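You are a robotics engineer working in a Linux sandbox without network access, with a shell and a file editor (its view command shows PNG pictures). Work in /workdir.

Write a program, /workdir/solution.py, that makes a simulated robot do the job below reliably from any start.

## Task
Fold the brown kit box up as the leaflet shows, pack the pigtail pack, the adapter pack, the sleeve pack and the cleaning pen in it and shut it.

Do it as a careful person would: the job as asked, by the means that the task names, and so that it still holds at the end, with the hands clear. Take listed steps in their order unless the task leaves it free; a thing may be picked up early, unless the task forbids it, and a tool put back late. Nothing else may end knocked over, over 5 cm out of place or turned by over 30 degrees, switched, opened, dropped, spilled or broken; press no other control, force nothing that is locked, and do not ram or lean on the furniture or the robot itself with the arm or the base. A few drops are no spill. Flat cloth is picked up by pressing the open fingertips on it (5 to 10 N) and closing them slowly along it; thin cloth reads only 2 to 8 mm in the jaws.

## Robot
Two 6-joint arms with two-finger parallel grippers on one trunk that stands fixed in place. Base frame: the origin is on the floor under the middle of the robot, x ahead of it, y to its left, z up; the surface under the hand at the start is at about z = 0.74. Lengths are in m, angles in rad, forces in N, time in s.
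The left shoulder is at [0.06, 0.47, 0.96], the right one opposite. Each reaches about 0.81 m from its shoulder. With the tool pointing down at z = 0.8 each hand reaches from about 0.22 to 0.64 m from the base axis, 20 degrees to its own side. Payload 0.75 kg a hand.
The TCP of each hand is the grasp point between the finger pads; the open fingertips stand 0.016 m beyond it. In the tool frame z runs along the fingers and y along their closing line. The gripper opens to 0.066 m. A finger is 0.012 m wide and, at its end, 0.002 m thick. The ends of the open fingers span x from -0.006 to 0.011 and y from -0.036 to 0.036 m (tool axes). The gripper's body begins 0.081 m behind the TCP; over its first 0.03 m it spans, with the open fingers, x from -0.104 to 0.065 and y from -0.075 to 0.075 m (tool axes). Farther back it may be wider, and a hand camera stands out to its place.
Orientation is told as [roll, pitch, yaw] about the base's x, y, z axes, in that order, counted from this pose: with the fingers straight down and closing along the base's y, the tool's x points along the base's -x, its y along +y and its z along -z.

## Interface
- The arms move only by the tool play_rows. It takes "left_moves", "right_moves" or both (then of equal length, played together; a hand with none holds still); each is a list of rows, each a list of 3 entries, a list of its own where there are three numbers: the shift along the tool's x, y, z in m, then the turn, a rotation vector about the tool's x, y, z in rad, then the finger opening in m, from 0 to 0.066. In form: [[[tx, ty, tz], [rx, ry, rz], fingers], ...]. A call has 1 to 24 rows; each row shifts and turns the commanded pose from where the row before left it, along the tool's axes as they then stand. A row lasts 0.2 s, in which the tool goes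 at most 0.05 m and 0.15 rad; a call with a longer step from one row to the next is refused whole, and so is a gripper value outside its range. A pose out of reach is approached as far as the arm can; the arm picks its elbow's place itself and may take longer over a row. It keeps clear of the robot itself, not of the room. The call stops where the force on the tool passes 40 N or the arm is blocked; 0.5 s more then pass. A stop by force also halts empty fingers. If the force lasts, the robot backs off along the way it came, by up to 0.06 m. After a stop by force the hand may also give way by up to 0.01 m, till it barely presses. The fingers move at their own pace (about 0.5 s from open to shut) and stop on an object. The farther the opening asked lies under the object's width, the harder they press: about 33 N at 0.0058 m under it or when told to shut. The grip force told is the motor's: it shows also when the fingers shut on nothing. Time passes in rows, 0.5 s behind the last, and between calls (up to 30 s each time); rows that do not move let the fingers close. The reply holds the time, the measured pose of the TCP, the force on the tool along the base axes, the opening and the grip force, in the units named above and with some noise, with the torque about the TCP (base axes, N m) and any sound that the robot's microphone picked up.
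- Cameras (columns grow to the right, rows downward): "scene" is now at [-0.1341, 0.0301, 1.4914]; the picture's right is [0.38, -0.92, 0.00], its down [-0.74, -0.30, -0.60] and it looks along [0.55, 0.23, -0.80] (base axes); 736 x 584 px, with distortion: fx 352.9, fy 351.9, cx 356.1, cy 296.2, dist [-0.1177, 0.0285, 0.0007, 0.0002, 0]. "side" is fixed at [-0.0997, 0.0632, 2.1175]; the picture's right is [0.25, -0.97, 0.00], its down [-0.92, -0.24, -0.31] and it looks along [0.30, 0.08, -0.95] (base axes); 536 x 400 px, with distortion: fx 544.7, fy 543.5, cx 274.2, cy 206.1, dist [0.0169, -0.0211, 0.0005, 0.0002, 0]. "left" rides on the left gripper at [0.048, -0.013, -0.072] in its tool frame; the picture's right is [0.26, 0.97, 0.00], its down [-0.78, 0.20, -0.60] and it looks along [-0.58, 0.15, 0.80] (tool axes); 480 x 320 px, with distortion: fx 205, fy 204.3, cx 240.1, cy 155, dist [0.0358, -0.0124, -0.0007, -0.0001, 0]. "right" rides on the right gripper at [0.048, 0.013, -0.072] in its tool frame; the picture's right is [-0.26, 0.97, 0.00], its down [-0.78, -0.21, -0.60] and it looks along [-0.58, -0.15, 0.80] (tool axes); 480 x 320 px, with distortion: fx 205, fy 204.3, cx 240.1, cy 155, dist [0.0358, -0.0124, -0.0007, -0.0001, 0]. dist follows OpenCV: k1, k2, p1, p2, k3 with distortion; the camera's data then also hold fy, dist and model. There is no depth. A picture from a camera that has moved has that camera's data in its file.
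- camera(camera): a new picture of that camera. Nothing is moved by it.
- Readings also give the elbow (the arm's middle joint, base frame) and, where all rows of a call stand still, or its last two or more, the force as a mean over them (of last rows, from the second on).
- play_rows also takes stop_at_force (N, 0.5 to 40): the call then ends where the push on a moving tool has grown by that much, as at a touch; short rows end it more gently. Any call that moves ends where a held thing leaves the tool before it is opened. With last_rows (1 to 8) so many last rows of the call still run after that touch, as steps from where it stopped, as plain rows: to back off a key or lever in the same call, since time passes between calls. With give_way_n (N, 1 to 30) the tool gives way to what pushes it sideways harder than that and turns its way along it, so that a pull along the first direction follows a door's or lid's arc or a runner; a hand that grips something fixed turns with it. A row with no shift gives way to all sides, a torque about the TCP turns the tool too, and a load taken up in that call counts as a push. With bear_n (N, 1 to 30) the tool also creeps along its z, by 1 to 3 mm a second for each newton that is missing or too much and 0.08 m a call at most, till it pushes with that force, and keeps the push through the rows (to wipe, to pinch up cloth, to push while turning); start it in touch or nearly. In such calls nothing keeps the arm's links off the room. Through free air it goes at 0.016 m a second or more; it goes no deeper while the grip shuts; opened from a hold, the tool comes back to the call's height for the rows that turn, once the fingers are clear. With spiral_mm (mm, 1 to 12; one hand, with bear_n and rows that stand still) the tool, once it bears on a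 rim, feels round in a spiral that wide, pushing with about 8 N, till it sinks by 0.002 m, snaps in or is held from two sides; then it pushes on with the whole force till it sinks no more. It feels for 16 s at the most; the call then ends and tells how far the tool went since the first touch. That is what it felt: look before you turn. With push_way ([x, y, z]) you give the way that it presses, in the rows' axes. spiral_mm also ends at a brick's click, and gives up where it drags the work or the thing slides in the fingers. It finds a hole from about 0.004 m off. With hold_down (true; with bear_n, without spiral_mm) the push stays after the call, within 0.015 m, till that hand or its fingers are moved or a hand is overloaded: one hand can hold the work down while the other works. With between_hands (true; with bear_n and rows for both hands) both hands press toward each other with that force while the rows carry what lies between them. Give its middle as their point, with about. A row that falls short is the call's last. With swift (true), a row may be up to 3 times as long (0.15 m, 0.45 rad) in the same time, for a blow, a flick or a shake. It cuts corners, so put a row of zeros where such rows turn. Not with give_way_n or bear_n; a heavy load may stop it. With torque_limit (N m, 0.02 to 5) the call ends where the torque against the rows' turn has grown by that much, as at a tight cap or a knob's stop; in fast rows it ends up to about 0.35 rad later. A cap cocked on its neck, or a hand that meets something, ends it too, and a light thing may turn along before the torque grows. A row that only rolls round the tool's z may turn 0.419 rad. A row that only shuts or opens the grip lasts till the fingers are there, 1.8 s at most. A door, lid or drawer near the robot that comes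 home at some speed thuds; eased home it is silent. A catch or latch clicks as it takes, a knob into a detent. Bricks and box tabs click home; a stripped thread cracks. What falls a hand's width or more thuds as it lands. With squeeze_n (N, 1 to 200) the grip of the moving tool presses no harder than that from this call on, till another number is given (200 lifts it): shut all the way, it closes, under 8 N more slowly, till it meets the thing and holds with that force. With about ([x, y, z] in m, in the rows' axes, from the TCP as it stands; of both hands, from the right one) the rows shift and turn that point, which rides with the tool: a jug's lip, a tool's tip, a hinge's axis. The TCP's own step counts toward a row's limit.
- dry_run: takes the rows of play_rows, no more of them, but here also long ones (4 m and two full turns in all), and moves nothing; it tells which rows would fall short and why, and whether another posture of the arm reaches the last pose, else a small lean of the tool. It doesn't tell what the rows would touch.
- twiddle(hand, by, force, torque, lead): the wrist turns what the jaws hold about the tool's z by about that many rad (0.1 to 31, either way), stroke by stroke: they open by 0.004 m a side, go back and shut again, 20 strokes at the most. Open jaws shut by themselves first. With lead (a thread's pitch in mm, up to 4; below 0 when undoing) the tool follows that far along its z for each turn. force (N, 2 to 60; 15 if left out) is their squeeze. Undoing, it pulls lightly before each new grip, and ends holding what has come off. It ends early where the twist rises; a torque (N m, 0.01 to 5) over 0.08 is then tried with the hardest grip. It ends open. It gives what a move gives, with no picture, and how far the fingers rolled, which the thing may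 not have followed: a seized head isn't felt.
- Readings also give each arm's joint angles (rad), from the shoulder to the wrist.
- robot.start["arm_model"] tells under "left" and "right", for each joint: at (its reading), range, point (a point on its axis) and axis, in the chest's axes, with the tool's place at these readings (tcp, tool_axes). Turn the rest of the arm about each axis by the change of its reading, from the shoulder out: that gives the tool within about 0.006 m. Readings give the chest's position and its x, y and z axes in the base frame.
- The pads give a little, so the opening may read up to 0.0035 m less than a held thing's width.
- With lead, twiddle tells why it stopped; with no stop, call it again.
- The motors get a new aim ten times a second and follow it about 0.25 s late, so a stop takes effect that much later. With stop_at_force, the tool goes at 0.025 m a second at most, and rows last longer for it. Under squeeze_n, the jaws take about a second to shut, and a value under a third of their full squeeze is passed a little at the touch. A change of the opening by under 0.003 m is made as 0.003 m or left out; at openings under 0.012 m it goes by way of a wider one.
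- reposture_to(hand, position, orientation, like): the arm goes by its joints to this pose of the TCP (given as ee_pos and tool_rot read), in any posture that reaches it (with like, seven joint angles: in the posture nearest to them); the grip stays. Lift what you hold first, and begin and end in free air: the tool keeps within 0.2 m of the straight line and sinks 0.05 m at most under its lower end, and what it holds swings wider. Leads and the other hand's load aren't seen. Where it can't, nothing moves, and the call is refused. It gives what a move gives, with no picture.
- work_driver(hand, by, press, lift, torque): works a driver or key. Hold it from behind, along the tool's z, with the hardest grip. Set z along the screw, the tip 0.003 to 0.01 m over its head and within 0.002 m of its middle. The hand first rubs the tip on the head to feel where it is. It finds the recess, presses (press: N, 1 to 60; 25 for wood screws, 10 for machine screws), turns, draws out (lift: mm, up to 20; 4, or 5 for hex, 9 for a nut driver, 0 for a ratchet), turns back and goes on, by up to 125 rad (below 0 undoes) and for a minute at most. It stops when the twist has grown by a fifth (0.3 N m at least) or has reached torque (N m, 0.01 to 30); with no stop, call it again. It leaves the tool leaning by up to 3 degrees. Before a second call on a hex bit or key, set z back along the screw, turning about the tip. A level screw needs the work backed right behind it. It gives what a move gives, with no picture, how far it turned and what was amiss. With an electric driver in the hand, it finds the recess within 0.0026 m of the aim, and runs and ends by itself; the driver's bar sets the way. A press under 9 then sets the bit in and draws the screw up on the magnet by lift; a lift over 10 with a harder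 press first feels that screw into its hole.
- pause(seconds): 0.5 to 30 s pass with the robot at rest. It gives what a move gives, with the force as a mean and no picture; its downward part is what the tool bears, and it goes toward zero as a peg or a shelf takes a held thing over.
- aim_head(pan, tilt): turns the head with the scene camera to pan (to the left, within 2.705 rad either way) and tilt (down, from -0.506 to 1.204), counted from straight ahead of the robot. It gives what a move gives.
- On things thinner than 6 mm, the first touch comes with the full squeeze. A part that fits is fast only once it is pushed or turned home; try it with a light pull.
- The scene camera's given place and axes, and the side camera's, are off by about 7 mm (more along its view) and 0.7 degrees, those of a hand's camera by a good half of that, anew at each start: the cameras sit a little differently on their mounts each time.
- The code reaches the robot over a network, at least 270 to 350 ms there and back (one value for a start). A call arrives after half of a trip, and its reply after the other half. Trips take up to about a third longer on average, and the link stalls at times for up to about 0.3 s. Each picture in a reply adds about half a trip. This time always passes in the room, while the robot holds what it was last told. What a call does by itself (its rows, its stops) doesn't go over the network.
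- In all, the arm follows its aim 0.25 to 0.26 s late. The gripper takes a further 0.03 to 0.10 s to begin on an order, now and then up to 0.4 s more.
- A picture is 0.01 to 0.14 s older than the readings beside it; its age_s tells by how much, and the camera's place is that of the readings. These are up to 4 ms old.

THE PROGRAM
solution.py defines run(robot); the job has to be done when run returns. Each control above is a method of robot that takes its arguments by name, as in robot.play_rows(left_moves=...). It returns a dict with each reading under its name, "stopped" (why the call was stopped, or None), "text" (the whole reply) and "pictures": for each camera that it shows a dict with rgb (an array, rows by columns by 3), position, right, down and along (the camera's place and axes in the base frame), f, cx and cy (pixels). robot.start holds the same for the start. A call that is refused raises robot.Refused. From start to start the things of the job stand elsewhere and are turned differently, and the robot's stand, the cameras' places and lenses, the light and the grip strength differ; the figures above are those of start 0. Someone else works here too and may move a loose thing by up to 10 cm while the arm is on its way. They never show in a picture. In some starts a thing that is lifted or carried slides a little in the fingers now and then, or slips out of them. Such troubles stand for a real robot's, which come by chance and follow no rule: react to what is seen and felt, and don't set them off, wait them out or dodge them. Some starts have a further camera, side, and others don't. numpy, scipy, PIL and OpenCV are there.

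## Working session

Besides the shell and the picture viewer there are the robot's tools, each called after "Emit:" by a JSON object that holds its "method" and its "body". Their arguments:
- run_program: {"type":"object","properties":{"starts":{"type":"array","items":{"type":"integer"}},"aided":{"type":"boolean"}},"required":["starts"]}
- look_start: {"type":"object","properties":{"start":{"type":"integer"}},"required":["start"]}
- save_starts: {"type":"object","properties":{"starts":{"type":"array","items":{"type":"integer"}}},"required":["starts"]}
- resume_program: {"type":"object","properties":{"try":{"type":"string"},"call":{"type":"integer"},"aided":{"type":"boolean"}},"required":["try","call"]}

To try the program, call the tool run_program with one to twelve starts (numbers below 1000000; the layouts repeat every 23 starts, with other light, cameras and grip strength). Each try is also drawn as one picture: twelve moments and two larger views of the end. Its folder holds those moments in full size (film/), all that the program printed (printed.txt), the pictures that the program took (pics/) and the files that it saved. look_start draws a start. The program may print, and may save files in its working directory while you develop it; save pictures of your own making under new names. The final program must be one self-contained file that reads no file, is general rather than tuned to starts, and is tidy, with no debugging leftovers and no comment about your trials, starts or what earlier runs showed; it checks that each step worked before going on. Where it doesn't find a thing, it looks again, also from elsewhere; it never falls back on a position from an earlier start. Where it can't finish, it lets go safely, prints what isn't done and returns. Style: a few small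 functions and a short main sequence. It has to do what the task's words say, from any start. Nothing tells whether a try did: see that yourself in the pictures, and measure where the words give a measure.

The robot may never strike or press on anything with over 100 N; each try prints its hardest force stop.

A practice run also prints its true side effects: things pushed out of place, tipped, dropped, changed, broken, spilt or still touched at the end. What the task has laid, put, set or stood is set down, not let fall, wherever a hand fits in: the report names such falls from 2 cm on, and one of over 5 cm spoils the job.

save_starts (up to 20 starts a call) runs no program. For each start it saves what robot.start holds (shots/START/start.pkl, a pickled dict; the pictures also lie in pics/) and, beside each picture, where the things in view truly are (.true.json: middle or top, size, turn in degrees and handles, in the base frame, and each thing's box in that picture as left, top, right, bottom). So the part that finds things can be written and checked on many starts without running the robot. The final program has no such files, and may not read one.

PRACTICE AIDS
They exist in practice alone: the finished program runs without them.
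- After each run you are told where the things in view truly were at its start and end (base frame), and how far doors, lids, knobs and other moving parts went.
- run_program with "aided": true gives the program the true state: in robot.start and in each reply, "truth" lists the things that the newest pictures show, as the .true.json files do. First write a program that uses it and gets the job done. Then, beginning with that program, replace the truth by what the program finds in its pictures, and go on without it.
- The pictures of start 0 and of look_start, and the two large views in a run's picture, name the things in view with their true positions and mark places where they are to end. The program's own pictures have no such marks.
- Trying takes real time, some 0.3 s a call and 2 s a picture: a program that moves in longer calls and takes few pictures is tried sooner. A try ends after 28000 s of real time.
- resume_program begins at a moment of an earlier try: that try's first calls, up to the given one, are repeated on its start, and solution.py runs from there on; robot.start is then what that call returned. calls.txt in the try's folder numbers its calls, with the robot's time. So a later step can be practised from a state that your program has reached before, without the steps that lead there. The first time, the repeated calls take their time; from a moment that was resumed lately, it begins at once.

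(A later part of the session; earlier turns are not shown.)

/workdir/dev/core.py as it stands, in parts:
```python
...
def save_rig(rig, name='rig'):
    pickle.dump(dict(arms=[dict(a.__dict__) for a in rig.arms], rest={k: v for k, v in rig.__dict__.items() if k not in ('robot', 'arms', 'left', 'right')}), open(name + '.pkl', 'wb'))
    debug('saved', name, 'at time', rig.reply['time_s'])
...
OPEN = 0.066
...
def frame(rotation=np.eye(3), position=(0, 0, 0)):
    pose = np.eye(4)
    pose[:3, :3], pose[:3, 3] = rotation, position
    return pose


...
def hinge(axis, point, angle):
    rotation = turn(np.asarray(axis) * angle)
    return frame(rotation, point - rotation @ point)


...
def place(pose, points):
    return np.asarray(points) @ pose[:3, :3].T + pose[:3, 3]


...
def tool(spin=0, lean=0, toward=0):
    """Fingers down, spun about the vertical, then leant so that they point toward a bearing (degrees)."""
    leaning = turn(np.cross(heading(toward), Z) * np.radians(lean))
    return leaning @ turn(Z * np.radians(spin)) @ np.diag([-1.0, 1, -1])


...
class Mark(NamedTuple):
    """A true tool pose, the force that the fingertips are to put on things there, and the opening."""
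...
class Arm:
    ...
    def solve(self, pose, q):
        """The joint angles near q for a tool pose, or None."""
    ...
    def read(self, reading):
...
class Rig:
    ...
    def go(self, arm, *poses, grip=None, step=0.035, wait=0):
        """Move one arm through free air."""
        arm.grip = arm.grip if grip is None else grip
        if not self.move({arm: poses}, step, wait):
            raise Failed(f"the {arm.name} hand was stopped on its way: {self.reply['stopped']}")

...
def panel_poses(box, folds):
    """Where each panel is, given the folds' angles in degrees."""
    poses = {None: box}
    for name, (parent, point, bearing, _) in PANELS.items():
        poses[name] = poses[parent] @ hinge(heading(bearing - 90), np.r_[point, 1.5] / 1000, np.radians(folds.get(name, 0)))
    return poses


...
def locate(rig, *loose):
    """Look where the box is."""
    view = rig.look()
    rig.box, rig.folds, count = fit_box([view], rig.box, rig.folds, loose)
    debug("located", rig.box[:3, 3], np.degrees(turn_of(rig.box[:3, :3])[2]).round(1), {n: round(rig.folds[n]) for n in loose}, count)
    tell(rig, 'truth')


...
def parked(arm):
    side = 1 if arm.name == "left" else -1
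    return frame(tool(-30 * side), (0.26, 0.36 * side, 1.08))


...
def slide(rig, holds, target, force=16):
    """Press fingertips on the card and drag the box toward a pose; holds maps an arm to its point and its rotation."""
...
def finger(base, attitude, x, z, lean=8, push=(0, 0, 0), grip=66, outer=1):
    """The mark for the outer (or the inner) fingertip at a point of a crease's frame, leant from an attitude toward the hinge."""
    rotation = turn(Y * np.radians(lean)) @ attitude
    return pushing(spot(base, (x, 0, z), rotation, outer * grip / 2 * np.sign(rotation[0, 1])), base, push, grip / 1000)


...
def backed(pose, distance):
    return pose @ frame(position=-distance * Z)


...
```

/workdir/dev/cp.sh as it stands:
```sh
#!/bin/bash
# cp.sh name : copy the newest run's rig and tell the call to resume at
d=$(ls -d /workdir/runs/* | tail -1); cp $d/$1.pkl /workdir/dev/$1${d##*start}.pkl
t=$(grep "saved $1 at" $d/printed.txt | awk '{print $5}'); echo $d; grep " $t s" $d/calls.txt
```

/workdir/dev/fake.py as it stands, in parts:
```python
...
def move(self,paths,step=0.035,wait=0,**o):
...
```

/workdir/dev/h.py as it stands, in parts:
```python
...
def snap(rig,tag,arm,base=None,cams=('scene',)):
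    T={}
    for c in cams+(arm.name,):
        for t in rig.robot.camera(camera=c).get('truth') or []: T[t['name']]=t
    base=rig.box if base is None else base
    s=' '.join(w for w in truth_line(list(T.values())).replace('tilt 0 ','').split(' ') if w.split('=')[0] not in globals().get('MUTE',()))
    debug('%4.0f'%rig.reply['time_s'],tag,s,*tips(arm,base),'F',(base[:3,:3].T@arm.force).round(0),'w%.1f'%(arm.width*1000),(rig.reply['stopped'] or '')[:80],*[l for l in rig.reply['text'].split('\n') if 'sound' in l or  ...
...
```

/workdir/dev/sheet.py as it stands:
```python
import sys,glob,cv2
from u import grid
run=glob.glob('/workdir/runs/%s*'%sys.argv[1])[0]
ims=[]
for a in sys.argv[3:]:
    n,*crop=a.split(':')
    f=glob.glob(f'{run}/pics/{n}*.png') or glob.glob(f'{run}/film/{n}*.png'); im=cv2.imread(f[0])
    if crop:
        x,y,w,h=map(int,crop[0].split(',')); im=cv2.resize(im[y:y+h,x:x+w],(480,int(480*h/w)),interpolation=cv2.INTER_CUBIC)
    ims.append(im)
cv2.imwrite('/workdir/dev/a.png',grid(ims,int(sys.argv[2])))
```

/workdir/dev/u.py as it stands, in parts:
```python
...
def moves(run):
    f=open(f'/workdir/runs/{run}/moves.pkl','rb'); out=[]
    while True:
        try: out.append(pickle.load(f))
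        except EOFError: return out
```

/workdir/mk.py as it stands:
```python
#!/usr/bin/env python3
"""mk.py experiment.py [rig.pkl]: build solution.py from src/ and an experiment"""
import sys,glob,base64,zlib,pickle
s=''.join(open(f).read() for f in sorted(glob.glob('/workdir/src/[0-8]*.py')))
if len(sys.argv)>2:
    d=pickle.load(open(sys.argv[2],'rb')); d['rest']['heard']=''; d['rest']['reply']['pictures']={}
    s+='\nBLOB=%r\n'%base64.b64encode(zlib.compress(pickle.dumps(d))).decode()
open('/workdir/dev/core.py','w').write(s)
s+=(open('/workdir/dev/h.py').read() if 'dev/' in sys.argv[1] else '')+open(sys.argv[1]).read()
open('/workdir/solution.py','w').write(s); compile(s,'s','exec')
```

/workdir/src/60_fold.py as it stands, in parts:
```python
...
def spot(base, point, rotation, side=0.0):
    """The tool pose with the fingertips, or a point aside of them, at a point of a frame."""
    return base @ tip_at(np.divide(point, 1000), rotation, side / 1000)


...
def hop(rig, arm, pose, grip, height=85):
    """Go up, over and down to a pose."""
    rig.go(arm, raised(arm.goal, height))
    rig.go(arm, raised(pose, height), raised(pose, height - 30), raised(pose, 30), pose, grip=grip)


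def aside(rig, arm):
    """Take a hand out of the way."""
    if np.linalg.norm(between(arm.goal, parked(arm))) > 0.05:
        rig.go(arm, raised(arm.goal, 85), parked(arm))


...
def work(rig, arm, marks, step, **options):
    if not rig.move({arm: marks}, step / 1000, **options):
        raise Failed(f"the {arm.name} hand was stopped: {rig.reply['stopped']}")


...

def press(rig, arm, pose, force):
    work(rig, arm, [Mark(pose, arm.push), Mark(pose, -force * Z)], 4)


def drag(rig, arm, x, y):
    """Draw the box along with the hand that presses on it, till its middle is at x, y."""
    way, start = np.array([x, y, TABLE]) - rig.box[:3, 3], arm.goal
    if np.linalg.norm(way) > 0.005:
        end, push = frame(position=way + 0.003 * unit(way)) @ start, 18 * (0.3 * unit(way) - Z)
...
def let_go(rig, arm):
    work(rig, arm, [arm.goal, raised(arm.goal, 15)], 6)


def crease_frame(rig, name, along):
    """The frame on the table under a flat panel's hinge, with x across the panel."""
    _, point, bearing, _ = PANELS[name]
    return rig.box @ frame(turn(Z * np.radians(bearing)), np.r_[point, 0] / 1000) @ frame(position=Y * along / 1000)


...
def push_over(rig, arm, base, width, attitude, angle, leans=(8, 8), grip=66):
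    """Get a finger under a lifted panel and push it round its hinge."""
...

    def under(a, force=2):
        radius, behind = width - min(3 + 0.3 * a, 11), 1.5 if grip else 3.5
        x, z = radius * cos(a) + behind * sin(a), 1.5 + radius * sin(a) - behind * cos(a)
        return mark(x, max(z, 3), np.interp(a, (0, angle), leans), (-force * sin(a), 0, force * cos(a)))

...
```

View /workdir/runs/068_start7/film.png

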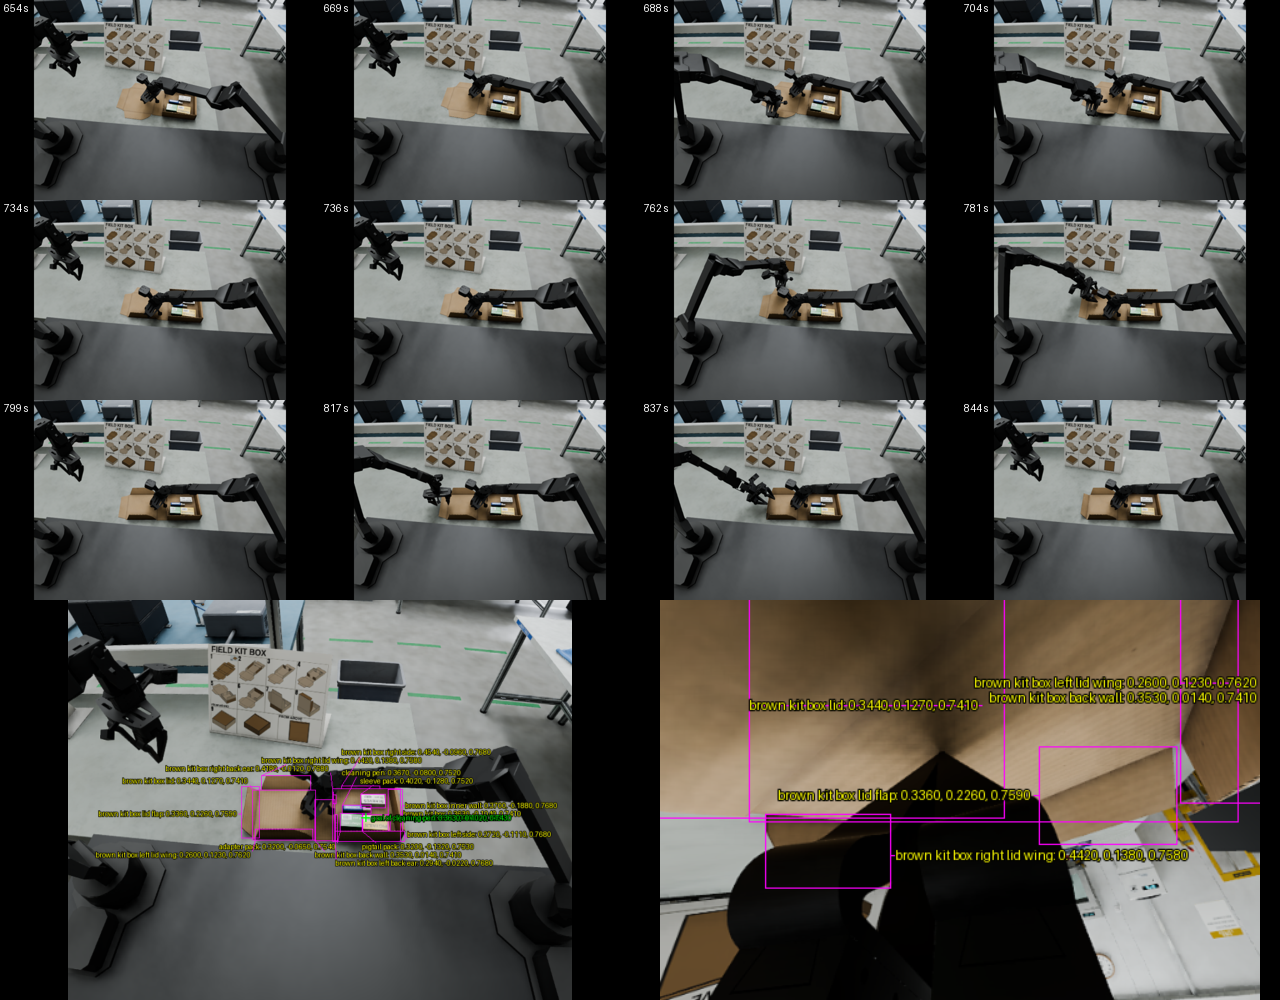

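```bash
cd /workdir && cat runs/068_start7/printed.txt | cut -c1-200 | head -40; ls runs/068_start7/pics | tr '\n' ' '; dev/cp.sh wings
```

```text
located [ 0.387  -0.1116  0.74  ] -4.4 {} 196
  659 truth box [0.379, -0.112, 0.741] yaw -5.0 tilt 0 | LBe=92 RBe=92 Ls=90 Rs=90 IW=86 
located [ 0.3861 -0.1106  0.74  ] -4.5 {} 236
  668 truth box [0.378, -0.11, 0.742] yaw -5.0 tilt 0 | RBe=92 LBe=92 Rs=90 Ls=90 IW=86 
 680 seated box [0.378, -0.111, 0.742] yaw -5.0 | [-13.2   0.7   5.9] [44.7  0.2 -0.2] F [ 6. -0. 21.] w58.2 
 684 lifted box [0.379, -0.113, 0.742] yaw -6.0 | Lw=21 [-17.4   1.   21.3] [37.7  0.9 15.4] F [11.  0. -8.] w55.4 
 688 set box [0.379, -0.113, 0.742] yaw -6.0 | Lw=5 [-12.6   2.3  22.3] [53.   2.1 15.3] F [-2.  2. -0.] w66.0 
 694 seated box [0.378, -0.113, 0.742] yaw -6.0 | Lw=5 [-19.4   1.    6. ] [39.6  0.8 -0.3] F [10. -5. 15.] w59.3 
 699 lifted box [0.379, -0.113, 0.742] yaw -6.0 | Lw=84 [-39.1   1.2  43.2] [ 6.5  2.2 37.6] F [ 4.  1. -5.] w46.0 
 703 set box [0.379, -0.113, 0.742] yaw -6.0 | Lw=42 [-13.7   2.6  34.5] [51.7  2.2 27.5] F [-4.  5. -4.] w65.8 
 713 folded box [0.379, -0.113, 0.742] yaw -6.0 | Lw=172 [-98.7   3.   16.5] [-33.6   4.9   7.8] F [ 0. -0. 19.] w65.8 
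 724 near wing box [0.379, -0.113, 0.741] yaw -6.0 | Lw=99 [-178.4  427.8  322.1] [-150.3  487.3  321.7] F [ 2. -2. -2.] w65.8 
located [ 0.3502 -0.1073  0.74  ] -2.5 {} 64
  734 truth box [0.355, -0.113, 0.742] yaw 0.0 tilt 0 | Lw=99 LBe=92 Ls=90 Rs=90 IW=86 WT=93 
located [ 0.3642 -0.1135  0.74  ] 0.4 {} 141
  734 truth box [0.355, -0.113, 0.742] yaw 0.0 tilt 0 | Lw=99 LBe=92 Ls=90 Rs=90 IW=86 WT=93 
 748 seated box [0.357, -0.111, 0.742] yaw 1.0 | Lw=99 [41.   0.2  1.1] [-14.1  -0.4   6.8] F [ 9. -0.  6.] w55.4 
 752 lifted box [0.356, -0.107, 0.742] yaw 2.0 | Lw=99 Rw=4 [ -8.8 -21.6  18.2] [-47.2 -19.4  24.3] F [ 9. -8. -5.] w39.0 
 756 set box [0.356, -0.107, 0.742] yaw 2.0 | Rw=4 Lw=99 [50.1 -2.8 16.1] [-15.6  -2.9  23. ] F [-8.  7.  0.] w66.0 
 762 seated box [0.356, -0.107, 0.742] yaw 2.0 | Rw=4 Lw=99 [34.7 -3.1  0.9] [-19.2  -3.3   6.5] F [17. -9. -0.] w54.1 
 767 lifted box [0.358, -0.104, 0.742] yaw 4.0 | Rw=78 Lw=99 [ 5.6 -0.9 37.1] [-34.8  -1.   42. ] F [11. -3. -2.] w40.6 
 771 set box [0.358, -0.104, 0.742] yaw 4.0 | Rw=39 Lw=99 [50.8 -3.5 29.6] [-14.8  -3.3  36.7] F [-9.  7.  1.] w66.0 
 780 folded box [0.359, -0.103, 0.742] yaw 4.0 | Lw=99 Rw=86 [-13.7   4.5   6.6] [-79.3   2.8  13.1] F [13. -2.  6.] w66.0 
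 792 far wing box [0.364, -0.1, 0.741] yaw 5.0 | Lw=99 Rw=54 [-120.3  443.   320.1] [-86.6 499.8 319.6] F [ 3. -3.  1.] w66.0 
located [ 0.3717 -0.0921  0.74  ] 4.8 {} 91
  798 truth box [0.364, -0.101, 0.741] yaw 5.0 tilt 0 | RBe=92 Rw=54 Lw=99 LBe=92 Rs=90 Ls=90 IW=86 
 808 seated box [0.364, -0.101, 0.741] yaw 5.0 | Rw=54 Lw=99 [-20.8   0.2   7.2] [38.6  0.9  0.8] F [15.  7. 23.] w59.8 
 812 lifted box [0.363, -0.103, 0.742] yaw 5.0 | Fl=26 Rw=54 Lw=99 [-30.2  -0.5  26.8] [29.7 -0.7 20. ] F [13.  0. -4.] w60.3 
 816 set box [0.363, -0.104, 0.741] yaw 5.0 | Fl=8 Rw=54 Lw=99 [-17.1   1.9  22.8] [48.5  2.2 15.7] F [-5. -5. -4.] w66.0 
 822 seated box [0.363, -0.104, 0.741] yaw 5.0 | Fl=8 Rw=54 Lw=99 [-14.3   0.1   7.5] [49.   1.9  0.8] F [10.  2. 27.] w63.7 
 827 lifted box [0.363, -0.104, 0.741] yaw 5.0 | Fl=85 Rw=54 Lw=99 [-32.9   2.7  42.7] [-1.1  2.  38.5] F [ 2. -0. -6.] w32.0 
 831 set box [0.363, -0.104, 0.741] yaw 5.0 | Fl=42 Rw=54 Lw=99 [-17.2   1.9  35.2] [48.2  2.  28.4] F [-6. -5. -4.] w65.8 
 836 folded box [0.363, -0.104, 0.741] yaw 5.0 | Fl=100 Rw=54 Lw=99 [-61.5   2.1  77.6] [-14.7   2.6  31. ] F [4. 0. 4.] w66.0 
located [ 0.3718 -0.0947  0.74  ] 5.1 {'flap': 70, 'far wing': 61, 'near wing': 92} 148
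  842 truth box [0.363, -0.104, 0.741] yaw 5.0 tilt 0 | RBe=92 Rw=54 Lw=99 LBe=92 Fl=53 Rs=90 Ls=90 IW=86 
saved wings at time 842.5
433_scene.json 433_scene.png 434_scene.json 434_scene.png 439_scene.json 439_scene.png 440_scene.json 440_scene.png 446_scene.json 446_scene.png 447_left.json 447_left.png 449_scene.json 449_scene.png 450_left.json 450_left.png 453_scene.json 453_scene.png 454_left.json 454_left.png 458_scene.json 458_scene.png 459_left.json 459_left.png 461_scene.json 461_scene.png 462_left.json 462_left.png 465_scene.json 465_scene.png 466_left.json 466_left.png 470_scene.json 470_scene.png 471_left.json 471_left.png 475_scene.json 475_scene.png 476_left.json 476_left.png 481_scene.json 481_scene.png 482_scene.json 482_scene.png 483_scene.json 483_scene.png 484_scene.json 484_scene.png 490_scene.json 490_scene.png 491_left.json 491_left.png 493_scene.json 493_scene.png 494_left.json 494_left.png 497_scene.json 497_scene.png 498_left.json 498_left.png 502_scene.json 502_scene.png 503_left.json 503_left.png 505_scene.json 505_scene.png 506_left.json 506_left.png 509_scene.json 509_scene.png 510_left.json 510_left.png 514_scene.json 514_scene.png 515_left.json 515_left.png 519_scene.json 519_scene.png 520_left.json 520_left.png 524_scene.json 524_scene.png 525_scene.json 525_scene.png 531_scene.json 531_scene.png 532_left.json 532_left.png 534_scene.json 534_scene.png 535_left.json 535_left.png 538_scene.json 538_scene.png 539_left.json 539_left.png 543_scene.json 543_scene.png 544_left.json 544_left.png 546_scene.json 546_scene.png 547_left.json 547_left.png 550_scene.json 550_scene.png 551_left.json 551_left.png 553_scene.json 553_scene.png 554_left.json 554_left.png 557_scene.json 557_scene.png 558_scene.json 558_scene.png /workdir/runs/068_start7
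493 842.5 s play_rows
```

```bash
cd /workdir && python3 dev/sheet.py 068 3 491 494 503 506 510 515 514:230,230,300,200 519:230,230,300,200 481:230,230,300,200
```

```text
(no output)
```

View /workdir/dev/a.png

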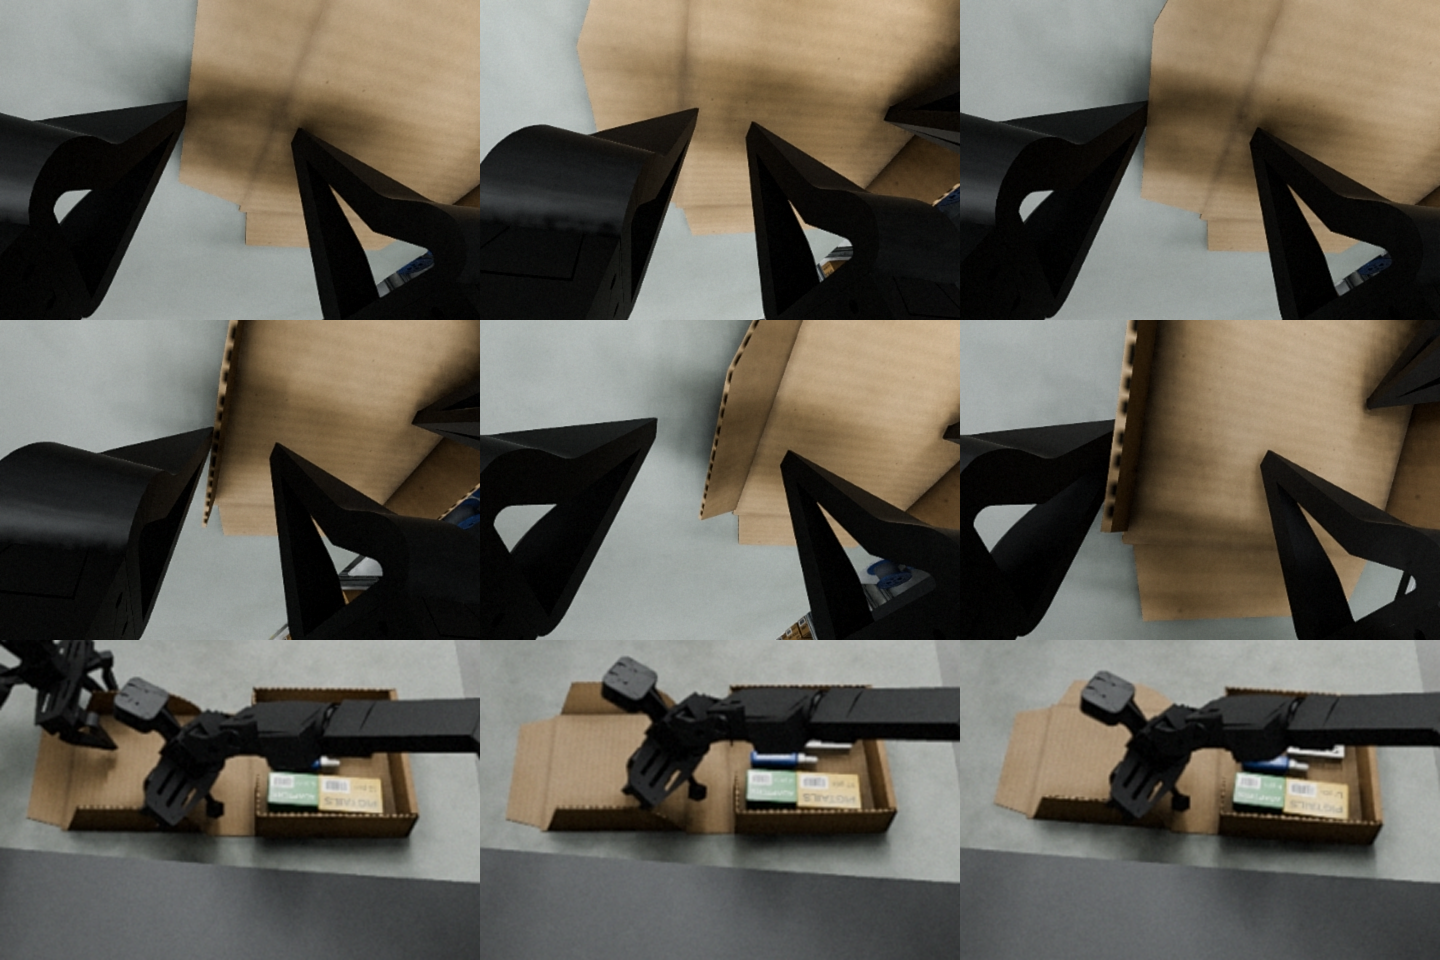

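```bash
cd /workdir && python3 - <<'E'
import re
s=open('src/60_fold.py').read()
s=s.replace('''def press(rig, arm, pose, force):
    work(rig, arm, [Mark(pose, arm.push), Mark(pose, -force * Z)], 4)
''','''def press(rig, arm, pose, force):
    work(rig, arm, [Mark(pose, arm.push), Mark(pose, -force * Z)], 4)


def brace(rig, arm, base, force=4):
    """Let a hand that presses on the card lean against a push that will come toward a crease."""
    work(rig, arm, [Mark(arm.goal, arm.push[2] * Z + force * base[:3, 0])], 4)
''')
s=s.replace("def under(a, force=2):","def under(a, force=3):")
open('src/60_fold.py','w').write(s)
E
cat > dev/e31.py <<'E'
MUTE=('LBe','RBe','LFe','RFe','Ls','Rs','FW','WT','IW')
def hold_lid(rig,x,y=218):
    R=rig.right; rot=tool(70,35,80)
    hop(rig,R,spot(rig.box,(x,y,16),rot),0,85); press(rig,R,spot(rig.box,(x,y,6),rot),18)
def on_lid(rig,back,lid):
    return panel_poses(rig.box,{'back wall':back,'lid':lid})['lid']
def trial(rig,L,R):
    rig.folds.update({'flap':53,'far wing':54,'near wing':99})
    push_over(rig,L,crease_frame(rig,'flap',0),44.2,tool(-90),178,(25,10)); rig.folds['flap']=98
    aside(rig,L); let_go(rig,R); snap(rig,'flap',L)
    hold_lid(rig,-35); drag(rig,R,.343,-.11); brace(rig,R,crease_frame(rig,'far wing',0)); locate(rig)
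    push_over(rig,L,crease_frame(rig,'far wing',15),43.2,tool(90,30,-90),178); rig.folds['far wing']=98
    aside(rig,L); let_go(rig,R); aside(rig,R); snap(rig,'far',L); locate(rig)
    save_rig(rig,'wings')
    rot=tool(0,40,90)
    hop(rig,R,spot(rig.box,(0,-88,66),rot),0,100); press(rig,R,spot(rig.box,(0,-88,57),rot),15); locate(rig)
    def at(a,lean): 
        p=place(np.linalg.solve(rig.box,on_lid(rig,a,0)),(0,.3183,.0015))*1000
        rot=tool(0,lean,90)
        return spot(rig.box,p-rot[:,2]*20,rot)
    hop(rig,L,at(0,8),.03,100); L.grip=0; rig.move({L:[L.goal]},wait=4,squeeze_n=12); snap(rig,'pinched',L)
    for aa in ((5,10,20),(30,40),(48,55)):
        work(rig,L,[at(a,np.interp(a,(0,20,55),(8,20,20))) for a in aa],12,wait=1); snap(rig,str(aa),L)
    L.grip=OPEN; rig.move({L:[L.goal]},wait=3,squeeze_n=200); snap(rig,'open',L)
    rig.go(L,frame(position=(0,.03,.03))@L.goal,parked(L)); snap(rig,'free',L)
    save_rig(rig,'raised')
E
./mk.py dev/e31.py dev/wings7.pkl && dev/fake.py
```

```text
GAP -0.001 ['left'] work:875<push_over:978<trial:1227
GAP -0.001 ['left'] work:875<push_over:980<trial:1227
GAP -0.001 ['left'] work:875<push_over:982<trial:1227
ok, about 82 s
```

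```bash
cd /workdir && sed -i 's/178,(25,10))/178,(30,30),20)/' dev/e31.py && ./mk.py dev/e31.py dev/wings7.pkl && dev/fake.py
```

```text
ok, about 81 s
```

Emit:
{"method": "resume_program", "body": {"try": "068_start7", "call": 493, "aided": true}}

```text
start 7: the program ran to its end; ended at 925 s after 41 calls; force stops 1, the hardest at 64 N; side effects: kit box roll is still touched; picture: runs/069_start7/film.png
truly, at the start (base frame, m): brown kit box middle [0.398, 0.134, 0.741], turned 4.0 degrees; pigtail pack middle [0.546, -0.128, 0.75], turned 83.0 degrees; brown kit box inside top [0.398, 0.136, 0.743], turned 4.0 degrees; adapter pack middle [0.391, -0.226, 0.751], turned 18.0 degrees; sleeve pack middle [0.463, -0.126, 0.749], turned 102.0 degrees; cleaning pen middle [0.318, -0.105, 0.749], turned -67.0 degrees; brown kit box left side middle [0.28, 0.125, 0.741], turned to 0.0 degrees (shut 90.0, open 0.0); brown kit box inner wall middle [0.411, -0.043, 0.741], turned to -0.0 degrees (shut 90.0, open 0.0); brown kit box left back ear middle [0.271, 0.242, 0.741], turned to 0.0 degrees (shut 90.0, open 0.0); brown kit box back wall middle [0.389, 0.252, 0.741], turned to -0.0 degrees (shut 90.0, open 0.0); brown kit box left front ear middle [0.289, 0.008, 0.741], turned to -0.0 degrees (shut 90.0, open 0.0); brown kit box wall top middle [0.409, -0.013, 0.741], turned to -0.0 degrees (shut 90.0, open 0.0); brown kit box front wall middle [0.407, 0.016, 0.741], turned to -0.0 degrees (shut 90.0, open 0.0); brown kit box right side middle [0.515, 0.143, 0.741], turned to 0.0 degrees (shut 90.0, open 0.0); brown kit box right back ear middle [0.506, 0.261, 0.741], turned to 0.0 degrees (shut 90.0, open 0.0); brown kit box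 left lid wing middle [0.272, 0.36, 0.741], turned to 0.0 degrees (shut 90.0, open 0.0)
truly, at the end (base frame, m): brown kit box middle [0.351, -0.116, 0.742], turned 8.0 degrees; pigtail pack middle [0.31, -0.146, 0.753], turned 94.0 degrees; brown kit box inside top [0.351, -0.114, 0.743], turned 8.0 degrees; adapter pack middle [0.307, -0.078, 0.754], turned 94.0 degrees; sleeve pack middle [0.391, -0.138, 0.752], turned 96.0 degrees; cleaning pen middle [0.354, -0.091, 0.752], turned -84.0 degrees; brown kit box wall top middle [0.363, -0.204, 0.794], turned to 94.1 degrees (shut 90.0, open 0.0); brown kit box front wall middle [0.363, -0.207, 0.768], turned to 89.5 degrees (shut 90.0, open 0.0); brown kit box inner wall middle [0.362, -0.2, 0.768], turned to 85.1 degrees (shut 90.0, open 0.0); brown kit box lid flap middle [0.308, 0.201, 0.763], turned to 84.1 degrees (shut 90.0, open 0.0); brown kit box lid middle [0.32, 0.113, 0.742], turned to -0.0 degrees (shut 90.0, open 0.0); brown kit box left lid wing middle [0.237, 0.105, 0.762], turned to 98.8 degrees (shut 90.0, open 0.0); brown kit box right lid wing middle [0.403, 0.128, 0.762], turned to 98.5 degrees (shut 90.0, open 0.0); brown kit box left side middle [0.26, -0.128, 0.768], turned to 89.7 degrees (shut 90.0, open 0.0); brown kit box right side middle [0.442, -0.104, 0.768], turned to 89.7 degrees (shut 90.0, open 0.0); brown kit box left back ear middle [0.278, -0.038, 0.768], turned to 91.9 degrees (shut 90.0, open 0.0)
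truly, parts that move: brown kit box left side turns from 90 (shut) to 0 (open) degrees: 0 at the start, 0 to 89.7 on the way, 89.7 at the end; brown kit box inner wall turns from 90 (shut) to 0 (open) degrees: -0 at the start, -0 to 85.9 on the way, 85.1 at the end; brown kit box left back ear turns from 90 (shut) to 0 (open) degrees: 0 at the start, 0 to 92 on the way, 91.9 at the end; brown kit box back wall turns from 90 (shut) to 0 (open) degrees: -0 at the start, -0 to -0 on the way, -0 at the end; brown kit box left front ear turns from 90 (shut) to 0 (open) degrees: -0 at the start, -0 to -0 on the way, -0 at the end; brown kit box wall top turns from 90 (shut) to 0 (open) degrees: -0 at the start, -0 to 94.1 on the way, 94.1 at the end; brown kit box front wall turns from 90 (shut) to 0 (open) degrees: -0 at the start, -0 to 90.1 on the way, 89.5 at the end; brown kit box right side turns from 90 (shut) to 0 (open) degrees: 0 at the start, 0 to 89.7 on the way, 89.7 at the end
 859 folded box [0.363, -0.104, 0.741] yaw 5.0 | Fl=172 Lw=99 Rw=54 [-56.3   2.3  17.9] [-39.6   2.3   8. ] F [ 3.  1. 22.] w19.5 
 868 flap box [0.363, -0.104, 0.741] yaw 5.0 | Rw=54 Lw=99 Fl=79 [-79.7 452.9 320.6] [-67.7 469.9 320.4] F [ 1. -1. -3.] w20.8 
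located [ 0.3484 -0.1105  0.74  ] 7.6 {} 112
  878 truth box [0.346, -0.117, 0.742] yaw 9.0 tilt 0 | Lw=99 Fl=79 LBe=92 Rw=54 RBe=92 Ls=90 Rs=90 IW=86 
located [ 0.3519 -0.1085  0.74  ] 7.0 {} 99
  880 truth box [0.349, -0.115, 0.742] yaw 8.0 tilt 0 | Lw=99 Fl=79 LBe=92 Rw=54 RBe=92 Ls=90 Rs=90 IW=86 
 892 folded box [0.35, -0.115, 0.742] yaw 8.0 | Lw=99 Rw=172 Fl=79 [-32.9  -5.    8.1] [-97.4  -3.9  16.2] F [-4.  5. 23.] w65.0 
 908 far box [0.351, -0.116, 0.741] yaw 8.0 | Fl=79 Lw=99 Rw=98 [-57.2 449.4 320.4] [-17.7 502.3 319.9] F [ 3. -3.  2.] w66.0 
located [ 0.3534 -0.1082  0.74  ] 7.9 {} 162
  908 truth box [0.351, -0.116, 0.741] yaw 8.0 tilt 0 | WT=93 Fl=79 FW=90 IW=86 Ls=90 Lw=99 Rw=98 Rs=90 LBe=92 
saved wings at time 908.3
located [ 0.3543 -0.1164  0.74  ] 7.9 {} 170
  917 truth box [0.351, -0.116, 0.741] yaw 8.0 tilt 0 | WT=93 FW=90 IW=86 Ls=90 Rs=90 LBe=92 RBe=92 Lw=99 
FAILED the left hand was stopped on its way: stopped in row 13 (left hand): the force on the tool passed its limit at 64 N (the readings are from after the stop); the commanded pose is now the measured one
```

```bash
cd /workdir && dev/cp.sh wings && cat > dev/e32.py <<'E'
MUTE=('LBe','RBe','LFe','RFe','Ls','Rs','FW','WT','IW')
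def on_lid(rig,back,lid,point):
    return 1000*place(panel_poses(np.eye(4),{'back wall':back,'lid':lid})['lid'],np.divide(point,1000))
def trial(rig,L,R):
    rig.folds.update({'flap':79,'far wing':98,'near wing':99}); locate(rig)
    rot=tool(0,40,90)
    hop(rig,R,spot(rig.box,(0,-88,76),rot),0,110); press(rig,R,spot(rig.box,(0,-88,57),rot),15); locate(rig)
    base=crease_frame(rig,'flap',0)
    hop(rig,L,finger(base,tool(-90),56,20,30,grip=0).pose,0)
    push_over(rig,L,base,44.2,tool(-90),178,(30,30),0); rig.folds['flap']=98
    aside(rig,L); snap(rig,'flap',L); locate(rig)
    save_rig(rig,'wings')
    def at(a,lean,up=0): return spot(rig.box,on_lid(rig,a,0,(-84,245,22+up)),tool(-90,lean,90))
    hop(rig,L,at(0,-15,30),.05,100); work(rig,L,[at(0,-15)],10); L.grip=0; rig.move({L:[L.goal]},wait=4,squeeze_n=8); snap(rig,'pinched',L)
    for aa in ((5,10,20),(30,40),(50,60)):
        work(rig,L,[at(a,np.interp(a,(0,40),(-15,25))) for a in aa],12,wait=1); snap(rig,str(aa),L)
    work(rig,L,[at(a,np.interp(a,(0,40),(-15,25))) for a in (50,40,30)],12,wait=1); snap(rig,'back',L)
    L.grip=.04; rig.move({L:[L.goal]},wait=3,squeeze_n=200); snap(rig,'open',L)
    rig.go(L,backed(L.goal,.06),parked(L)); snap(rig,'free',L)
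    save_rig(rig,'raised')
E
./mk.py dev/e32.py dev/wings7.pkl && dev/fake.py
```

```text
/workdir/runs/069_start7
522 908.3 s play_rows
ok, about 45 s
```

Emit:
{"method": "resume_program", "body": {"try": "069_start7", "call": 522, "aided": true}}

```text
start 7: the program ran to its end; ended at 943 s after 22 calls; force stops 0; side effects: kit box roll is still touched; picture: runs/070_start7/film.png
truly, at the start (base frame, m): brown kit box middle [0.398, 0.134, 0.741], turned 4.0 degrees; pigtail pack middle [0.546, -0.128, 0.75], turned 83.0 degrees; brown kit box inside top [0.398, 0.136, 0.743], turned 4.0 degrees; adapter pack middle [0.391, -0.226, 0.751], turned 18.0 degrees; sleeve pack middle [0.463, -0.126, 0.749], turned 102.0 degrees; cleaning pen middle [0.318, -0.105, 0.749], turned -67.0 degrees; brown kit box left side middle [0.28, 0.125, 0.741], turned to 0.0 degrees (shut 90.0, open 0.0); brown kit box inner wall middle [0.411, -0.043, 0.741], turned to -0.0 degrees (shut 90.0, open 0.0); brown kit box left back ear middle [0.271, 0.242, 0.741], turned to 0.0 degrees (shut 90.0, open 0.0); brown kit box back wall middle [0.389, 0.252, 0.741], turned to -0.0 degrees (shut 90.0, open 0.0); brown kit box left front ear middle [0.289, 0.008, 0.741], turned to -0.0 degrees (shut 90.0, open 0.0); brown kit box wall top middle [0.409, -0.013, 0.741], turned to -0.0 degrees (shut 90.0, open 0.0); brown kit box front wall middle [0.407, 0.016, 0.741], turned to -0.0 degrees (shut 90.0, open 0.0); brown kit box right side middle [0.515, 0.143, 0.741], turned to 0.0 degrees (shut 90.0, open 0.0); brown kit box right back ear middle [0.506, 0.261, 0.741], turned to 0.0 degrees (shut 90.0, open 0.0); brown kit box left lid wing middle [0.272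, 0.36, 0.741], turned to 0.0 degrees (shut 90.0, open 0.0)
truly, at the end (base frame, m): brown kit box middle [0.351, -0.116, 0.741], turned 8.0 degrees; pigtail pack middle [0.31, -0.146, 0.753], turned 94.0 degrees; brown kit box inside top [0.351, -0.114, 0.743], turned 8.0 degrees; adapter pack middle [0.307, -0.078, 0.754], turned 94.0 degrees; sleeve pack middle [0.391, -0.138, 0.752], turned 96.0 degrees; cleaning pen middle [0.354, -0.091, 0.752], turned -84.0 degrees; brown kit box wall top middle [0.363, -0.203, 0.794], turned to 94.0 degrees (shut 90.0, open 0.0); brown kit box front wall middle [0.363, -0.207, 0.768], turned to 90.5 degrees (shut 90.0, open 0.0); brown kit box inner wall middle [0.363, -0.2, 0.768], turned to 85.2 degrees (shut 90.0, open 0.0); brown kit box left lid wing middle [0.237, 0.105, 0.762], turned to 98.8 degrees (shut 90.0, open 0.0); brown kit box lid middle [0.32, 0.113, 0.741], turned to 0.0 degrees (shut 90.0, open 0.0); brown kit box lid flap middle [0.309, 0.194, 0.763], turned to 102.5 degrees (shut 90.0, open 0.0); brown kit box left side middle [0.26, -0.128, 0.768], turned to 89.8 degrees (shut 90.0, open 0.0); brown kit box right side middle [0.442, -0.104, 0.768], turned to 89.8 degrees (shut 90.0, open 0.0); brown kit box left back ear middle [0.278, -0.038, 0.768], turned to 91.9 degrees (shut 90.0, open 0.0); brown kit box back wall middle [0.335, 0.001, 0.741], turned to -0.0 degrees (shut 90.0, open 0.0)
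truly, parts that move: brown kit box left side turns from 90 (shut) to 0 (open) degrees: 0 at the start, 0 to 89.8 on the way, 89.8 at the end; brown kit box inner wall turns from 90 (shut) to 0 (open) degrees: -0 at the start, -0 to 85.9 on the way, 85.2 at the end; brown kit box left back ear turns from 90 (shut) to 0 (open) degrees: 0 at the start, 0 to 92 on the way, 91.9 at the end; brown kit box back wall turns from 90 (shut) to 0 (open) degrees: -0 at the start, -0 to -0 on the way, -0 at the end; brown kit box left front ear turns from 90 (shut) to 0 (open) degrees: -0 at the start, -0 to -0 on the way, -0 at the end; brown kit box wall top turns from 90 (shut) to 0 (open) degrees: -0 at the start, -0 to 94 on the way, 94 at the end; brown kit box front wall turns from 90 (shut) to 0 (open) degrees: -0 at the start, -0 to 90.5 on the way, 90.5 at the end; brown kit box right side turns from 90 (shut) to 0 (open) degrees: 0 at the start, 0 to 89.8 on the way, 89.8 at the end
located [ 0.3534 -0.1082  0.74  ] 7.8 {} 158
  908 truth box [0.351, -0.116, 0.741] yaw 8.0 tilt 0 | WT=93 Fl=79 FW=90 IW=86 Ls=90 Lw=99 Rw=98 Rs=90 LBe=92 
located [ 0.3543 -0.1166  0.74  ] 7.9 {} 171
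  916 truth box [0.351, -0.116, 0.741] yaw 8.0 tilt 0 | WT=94 FW=90 IW=85 Ls=90 Rs=90 LBe=92 RBe=92 Lw=99 
 928 folded box [0.351, -0.116, 0.741] yaw 8.0 | Fl=172 Lw=99 Rw=98 [-37.6   2.    8. ] [-37.6   2.    8. ] F [ 4.  1. 19.] w0.0 
 935 flap box [0.351, -0.116, 0.741] yaw 8.0 | Lw=99 [-29.  480.3 321.2] [-29.  480.3 321.2] F [ 1.  0. -4.] w0.0 
located [ 0.3545 -0.1165  0.74  ] 8.0 {} 167
  935 truth box [0.351, -0.116, 0.741] yaw 8.0 tilt 0 | WT=94 FW=90 IW=85 Ls=90 Rs=90 LBe=92 RBe=92 Lw=99 
saved wings at time 935.1
FAILED the left hand was stopped: None
```

```bash
cd /workdir && python3 - <<'E'
import pickle,glob
f=open(glob.glob('runs/070*')[0]+'/moves.pkl','rb'); M=[]
try:
    while 1: M.append(pickle.load(f))
except EOFError: pass
for m in M[-2:]: print(m['n'],m['text'][:900]); print(m['arms']['left']['pose'].round(3))
E
dev/cp.sh wings
```

```text
{'left_moves': 13} time_s: 941.7
left_ee_pos: [0.2298, 0.1185, 0.8028]
left_tool_rot: [0.052, -0.22, -1.571]
left_force: [0.6, -0.7, 2.3]
left_ft_torque: [0.12, 0.0, -0.07]
left_grip_width: 0.0499
left_grip_force: 0.0
left_joint angles: [1.094, 0.323, 0.0, 2.112, 0.113, 0.49, -0.567]
left_elbow: [0.1299, 0.3351, 1.2262]
right_ee_pos: [0.3704, -0.2025, 0.8138]
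right_tool_rot: [0.749, -0.018, 0.145]
right_force: [-3.7, -1.8, 20.9]
right_ft_torque: [0.03, 0.01, 0.06]
right_grip_width: 0.0
right_grip_force: 23.3
right_joint angles: [0.384, 0.44, 0.0, 2.093, 1.173, 0.796, -0.71]
right_elbow: [0.2279, -0.4019, 1.2059]
left joints allow a turn about the tool's z of: [0.175, 0.0]
chest position: [-0.0004, -0.0001, 0.96]
chest axes: [[1.0, 0.0, 0.0003], [0.0, 1.0, -0.0001], [-0.0003, 0.0001, 1.0]]
head pan, tilt: [0.098, 0.949]
[[-0.127  0.991  0.042  0.236]
 [ 0.957  0.133 -0.256  0.116]
 [-0.26   0.007 -0.966  0.808]
 [ 0.     0.     0.     1.   ]]
{'left_moves': 3} time_s: 942.7
left_ee_pos: [0.2294, 0.1189, 0.8009]
left_tool_rot: [0.051, -0.218, -1.569]
left_force: [1.2, 0.0, 3.5]
left_ft_torque: [0.16, 0.05, -0.07]
left_grip_width: 0.0499
left_grip_force: 0.0
left_joint angles: [1.094, 0.328, 0.0, 2.112, 0.115, 0.489, -0.567]
left_elbow: [0.1301, 0.334, 1.225]
left hand out of reach, approached as far as the arm can: row 1 (row 1: the arm would meet the robot's body; short by 0.009 m and 0.0 rad)
right_ee_pos: [0.3704, -0.2025, 0.8138]
right_tool_rot: [0.749, -0.018, 0.145]
right_force: [-2.8, -0.2, 20.0]
right_ft_torque: [0.02, 0.02, 0.04]
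right_grip_width: 0.0
right_grip_force: 23.3
right_joint angles: [0.384, 0.44, 0.0, 2.093, 1.173, 0.796, -0.71]
right_elbow: [0.2279, -0.4019, 1.2059]
left joints allow a turn about the tool's z of: [0.175, 0.0]
chest position: [-0.0004, -0.0001, 0.96]
chest axes: [[1.0, 0.0, 0.0003], [0.0, 1.0, -0.0001], [-0.
[[-0.129  0.991  0.041  0.235]
 [ 0.958  0.135 -0.254  0.117]
 [-0.257  0.007 -0.966  0.806]
 [ 0.     0.     0.     1.   ]]
/workdir/runs/070_start7
537 935.1 s play_rows
```

```bash
cd /workdir && cat > dev/e32.py <<'E'
MUTE=('LBe','RBe','LFe','RFe','Ls','Rs','FW','WT','IW')
def on_lid(rig,back,lid,point):
    return 1000*place(panel_poses(np.eye(4),{'back wall':back,'lid':lid})['lid'],np.divide(point,1000))
def trial(rig,L,R):
    slide(rig,{L:((0,230),tool(0,20,-90))},rig.box@hinge(Z,np.array([0,-.088,0]),np.radians(-9))); aside(rig,L); locate(rig); locate(rig)
    save_rig(rig,'wings')
    def at(a,lean,up=0): return spot(rig.box,on_lid(rig,a,0,(-84,245,22+up)),tool(-90,lean,90))
    hop(rig,L,at(0,-15,30),.04,100); work(rig,L,[at(0,-15)],10); L.grip=0; rig.move({L:[L.goal]},wait=4,squeeze_n=8); snap(rig,'pinched',L)
    for aa in ((5,10,20),(30,40),(50,60)):
        work(rig,L,[at(a,np.interp(a,(0,40),(-15,20))) for a in aa],12,wait=1); snap(rig,str(aa),L)
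    work(rig,L,[at(a,np.interp(a,(0,40),(-15,20))) for a in (50,40,30)],12,wait=1); snap(rig,'back',L)
    L.grip=.04; rig.move({L:[L.goal]},wait=3,squeeze_n=200); snap(rig,'open',L)
    rig.go(L,backed(L.goal,.06),parked(L)); snap(rig,'free',L)
    save_rig(rig,'raised')
E
./mk.py dev/e32.py dev/wings7.pkl && dev/fake.py
```

```text
ok, about 38 s
```

Emit:
{"method": "resume_program", "body": {"try": "070_start7", "call": 537, "aided": true}}

```text
start 7: the program ran to its end; ended at 985 s after 34 calls; force stops 0; side effects: kit box roll is still touched; picture: runs/071_start7/film.png
truly, at the start (base frame, m): brown kit box middle [0.398, 0.134, 0.741], turned 4.0 degrees; pigtail pack middle [0.546, -0.128, 0.75], turned 83.0 degrees; brown kit box inside top [0.398, 0.136, 0.743], turned 4.0 degrees; adapter pack middle [0.391, -0.226, 0.751], turned 18.0 degrees; sleeve pack middle [0.463, -0.126, 0.749], turned 102.0 degrees; cleaning pen middle [0.318, -0.105, 0.749], turned -67.0 degrees; brown kit box left side middle [0.28, 0.125, 0.741], turned to 0.0 degrees (shut 90.0, open 0.0); brown kit box inner wall middle [0.411, -0.043, 0.741], turned to -0.0 degrees (shut 90.0, open 0.0); brown kit box left back ear middle [0.271, 0.242, 0.741], turned to 0.0 degrees (shut 90.0, open 0.0); brown kit box back wall middle [0.389, 0.252, 0.741], turned to -0.0 degrees (shut 90.0, open 0.0); brown kit box left front ear middle [0.289, 0.008, 0.741], turned to -0.0 degrees (shut 90.0, open 0.0); brown kit box wall top middle [0.409, -0.013, 0.741], turned to -0.0 degrees (shut 90.0, open 0.0); brown kit box front wall middle [0.407, 0.016, 0.741], turned to -0.0 degrees (shut 90.0, open 0.0); brown kit box right side middle [0.515, 0.143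, 0.741], turned to 0.0 degrees (shut 90.0, open 0.0); brown kit box right back ear middle [0.506, 0.261, 0.741], turned to 0.0 degrees (shut 90.0, open 0.0); brown kit box left lid wing middle [0.272, 0.36, 0.741], turned to 0.0 degrees (shut 90.0, open 0.0)
truly, at the end (base frame, m): brown kit box middle [0.363, -0.119, 0.741], turned 2.0 degrees; pigtail pack middle [0.32, -0.144, 0.753], turned 88.0 degrees; brown kit box inside top [0.363, -0.117, 0.743], turned 2.0 degrees; adapter pack middle [0.324, -0.077, 0.754], turned 88.0 degrees; sleeve pack middle [0.401, -0.145, 0.752], turned 89.0 degrees; cleaning pen middle [0.37, -0.095, 0.752], turned -91.0 degrees; brown kit box wall top middle [0.366, -0.207, 0.794], turned to 94.8 degrees (shut 90.0, open 0.0); brown kit box front wall middle [0.366, -0.21, 0.768], turned to 89.6 degrees (shut 90.0, open 0.0); brown kit box inner wall middle [0.366, -0.203, 0.768], turned to 84.4 degrees (shut 90.0, open 0.0); brown kit box left side middle [0.272, -0.122, 0.768], turned to 89.8 degrees (shut 90.0, open 0.0); brown kit box right side middle [0.455, -0.116, 0.768], turned to 89.8 degrees (shut 90.0, open 0.0); brown kit box left back ear middle [0.298, -0.034, 0.768], turned to 91.9 degrees (shut 90.0, open 0.0); brown kit box right back ear middle [0.422, -0.029, 0.768], turned to 91.7 degrees (shut 90.0, open 0.0); brown kit box back wall middle [0.359, -0.001, 0.747], turned to 12.1 degrees (shut 90.0, open 0.0); brown kit box lid middle [0.355, 0.11, 0.768], turned to -2.0 degrees (shut 90.0, open 0.0); brown kit box left lid wing middle [0.268, 0.107, 0.789], turned to 89.4 degrees (shut 90.0, open 0.0)
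truly, parts that move: brown kit box left side turns from 90 (shut) to 0 (open) degrees: 0 at the start, 0 to 89.8 on the way, 89.8 at the end; brown kit box inner wall turns from 90 (shut) to 0 (open) degrees: -0 at the start, -0 to 85.9 on the way, 84.4 at the end; brown kit box left back ear turns from 90 (shut) to 0 (open) degrees: 0 at the start, 0 to 91.9 on the way, 91.9 at the end; brown kit box back wall turns from 90 (shut) to 0 (open) degrees: -0 at the start, -0 to 51.1 on the way, 12.1 at the end; brown kit box left front ear turns from 90 (shut) to 0 (open) degrees: -0 at the start, -0 to -0 on the way, -0 at the end; brown kit box wall top turns from 90 (shut) to 0 (open) degrees: -0 at the start, -0 to 94.8 on the way, 94.8 at the end; brown kit box front wall turns from 90 (shut) to 0 (open) degrees: -0 at the start, -0 to 90.5 on the way, 89.6 at the end; brown kit box right side turns from 90 (shut) to 0 (open) degrees: 0 at the start, 0 to 89.8 on the way, 89.8 at the end
slid [array([-6.7, -5. ,  3.2])] [array([-14.4,   4.9,  20.2])]
located [ 0.3664 -0.1192  0.74  ] 2.0 {} 151
  951 truth box [0.363, -0.12, 0.741] yaw 2.0 tilt 0 | WT=94 FW=90 IW=85 Ls=90 Rs=90 LBe=92 RBe=92 Lw=99 
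located [ 0.3663 -0.1193  0.74  ] 2.0 {} 146
  951 truth box [0.363, -0.12, 0.741] yaw 2.0 tilt 0 | WT=94 FW=90 IW=85 Ls=90 Rs=90 LBe=92 RBe=92 Lw=99 
saved wings at time 951.1
 964 pinched box [0.362, -0.119, 0.741] yaw 2.0 | Lw=90 Fl=102 [-85.9 242.4  21.5] [-83.6 242.5  21.5] F [ 2. -0.  2.] w2.3 
 967 (5, 10, 20) box [0.363, -0.119, 0.744] yaw 2.0 tilt 2 | Lw=90 Lid=5 Fl=102 BW=14 [-86.3 226.1  73.4] [-84.  226.   73.4] F [-3.  6. -1.] w2.3 
 970 (30, 40) box [0.363, -0.119, 0.745] yaw 2.0 tilt 2 | Lw=90 Lid=8 Fl=102 BW=31 [-85.2 194.3 114.6] [-82.9 194.3 114.6] F [-5. 10. -2.] w2.3 
 973 (50, 60) box [0.363, -0.119, 0.745] yaw 2.0 tilt 2 | Lw=90 Lid=8 Fl=102 BW=51 [-84.4 148.7 143.2] [-82.1 148.7 143.2] F [-5. 14. -2.] w2.3 
 977 back box [0.363, -0.119, 0.742] yaw 2.0 | Lw=89 Lid=3 Fl=102 BW=29 [-85.8 210.   95.7] [-83.5 210.   95.7] F [  5. -12.  -4.] w2.3 
 980 open box [0.363, -0.119, 0.741] yaw 2.0 | Lw=89 Lid=-2 Fl=102 BW=12 [-104.9  211.3   96.6] [-64.6 211.1  96.7] F [ 2. -4. -3.] w40.3 
 984 free box [0.363, -0.119, 0.741] yaw 2.0 | BW=12 Lid=-2 Lw=89 [-100.3  464.   321.7] [-78.9 498.2 321.5] F [ 0. -0. -4.] w40.3 
saved raised at time 983.9
```

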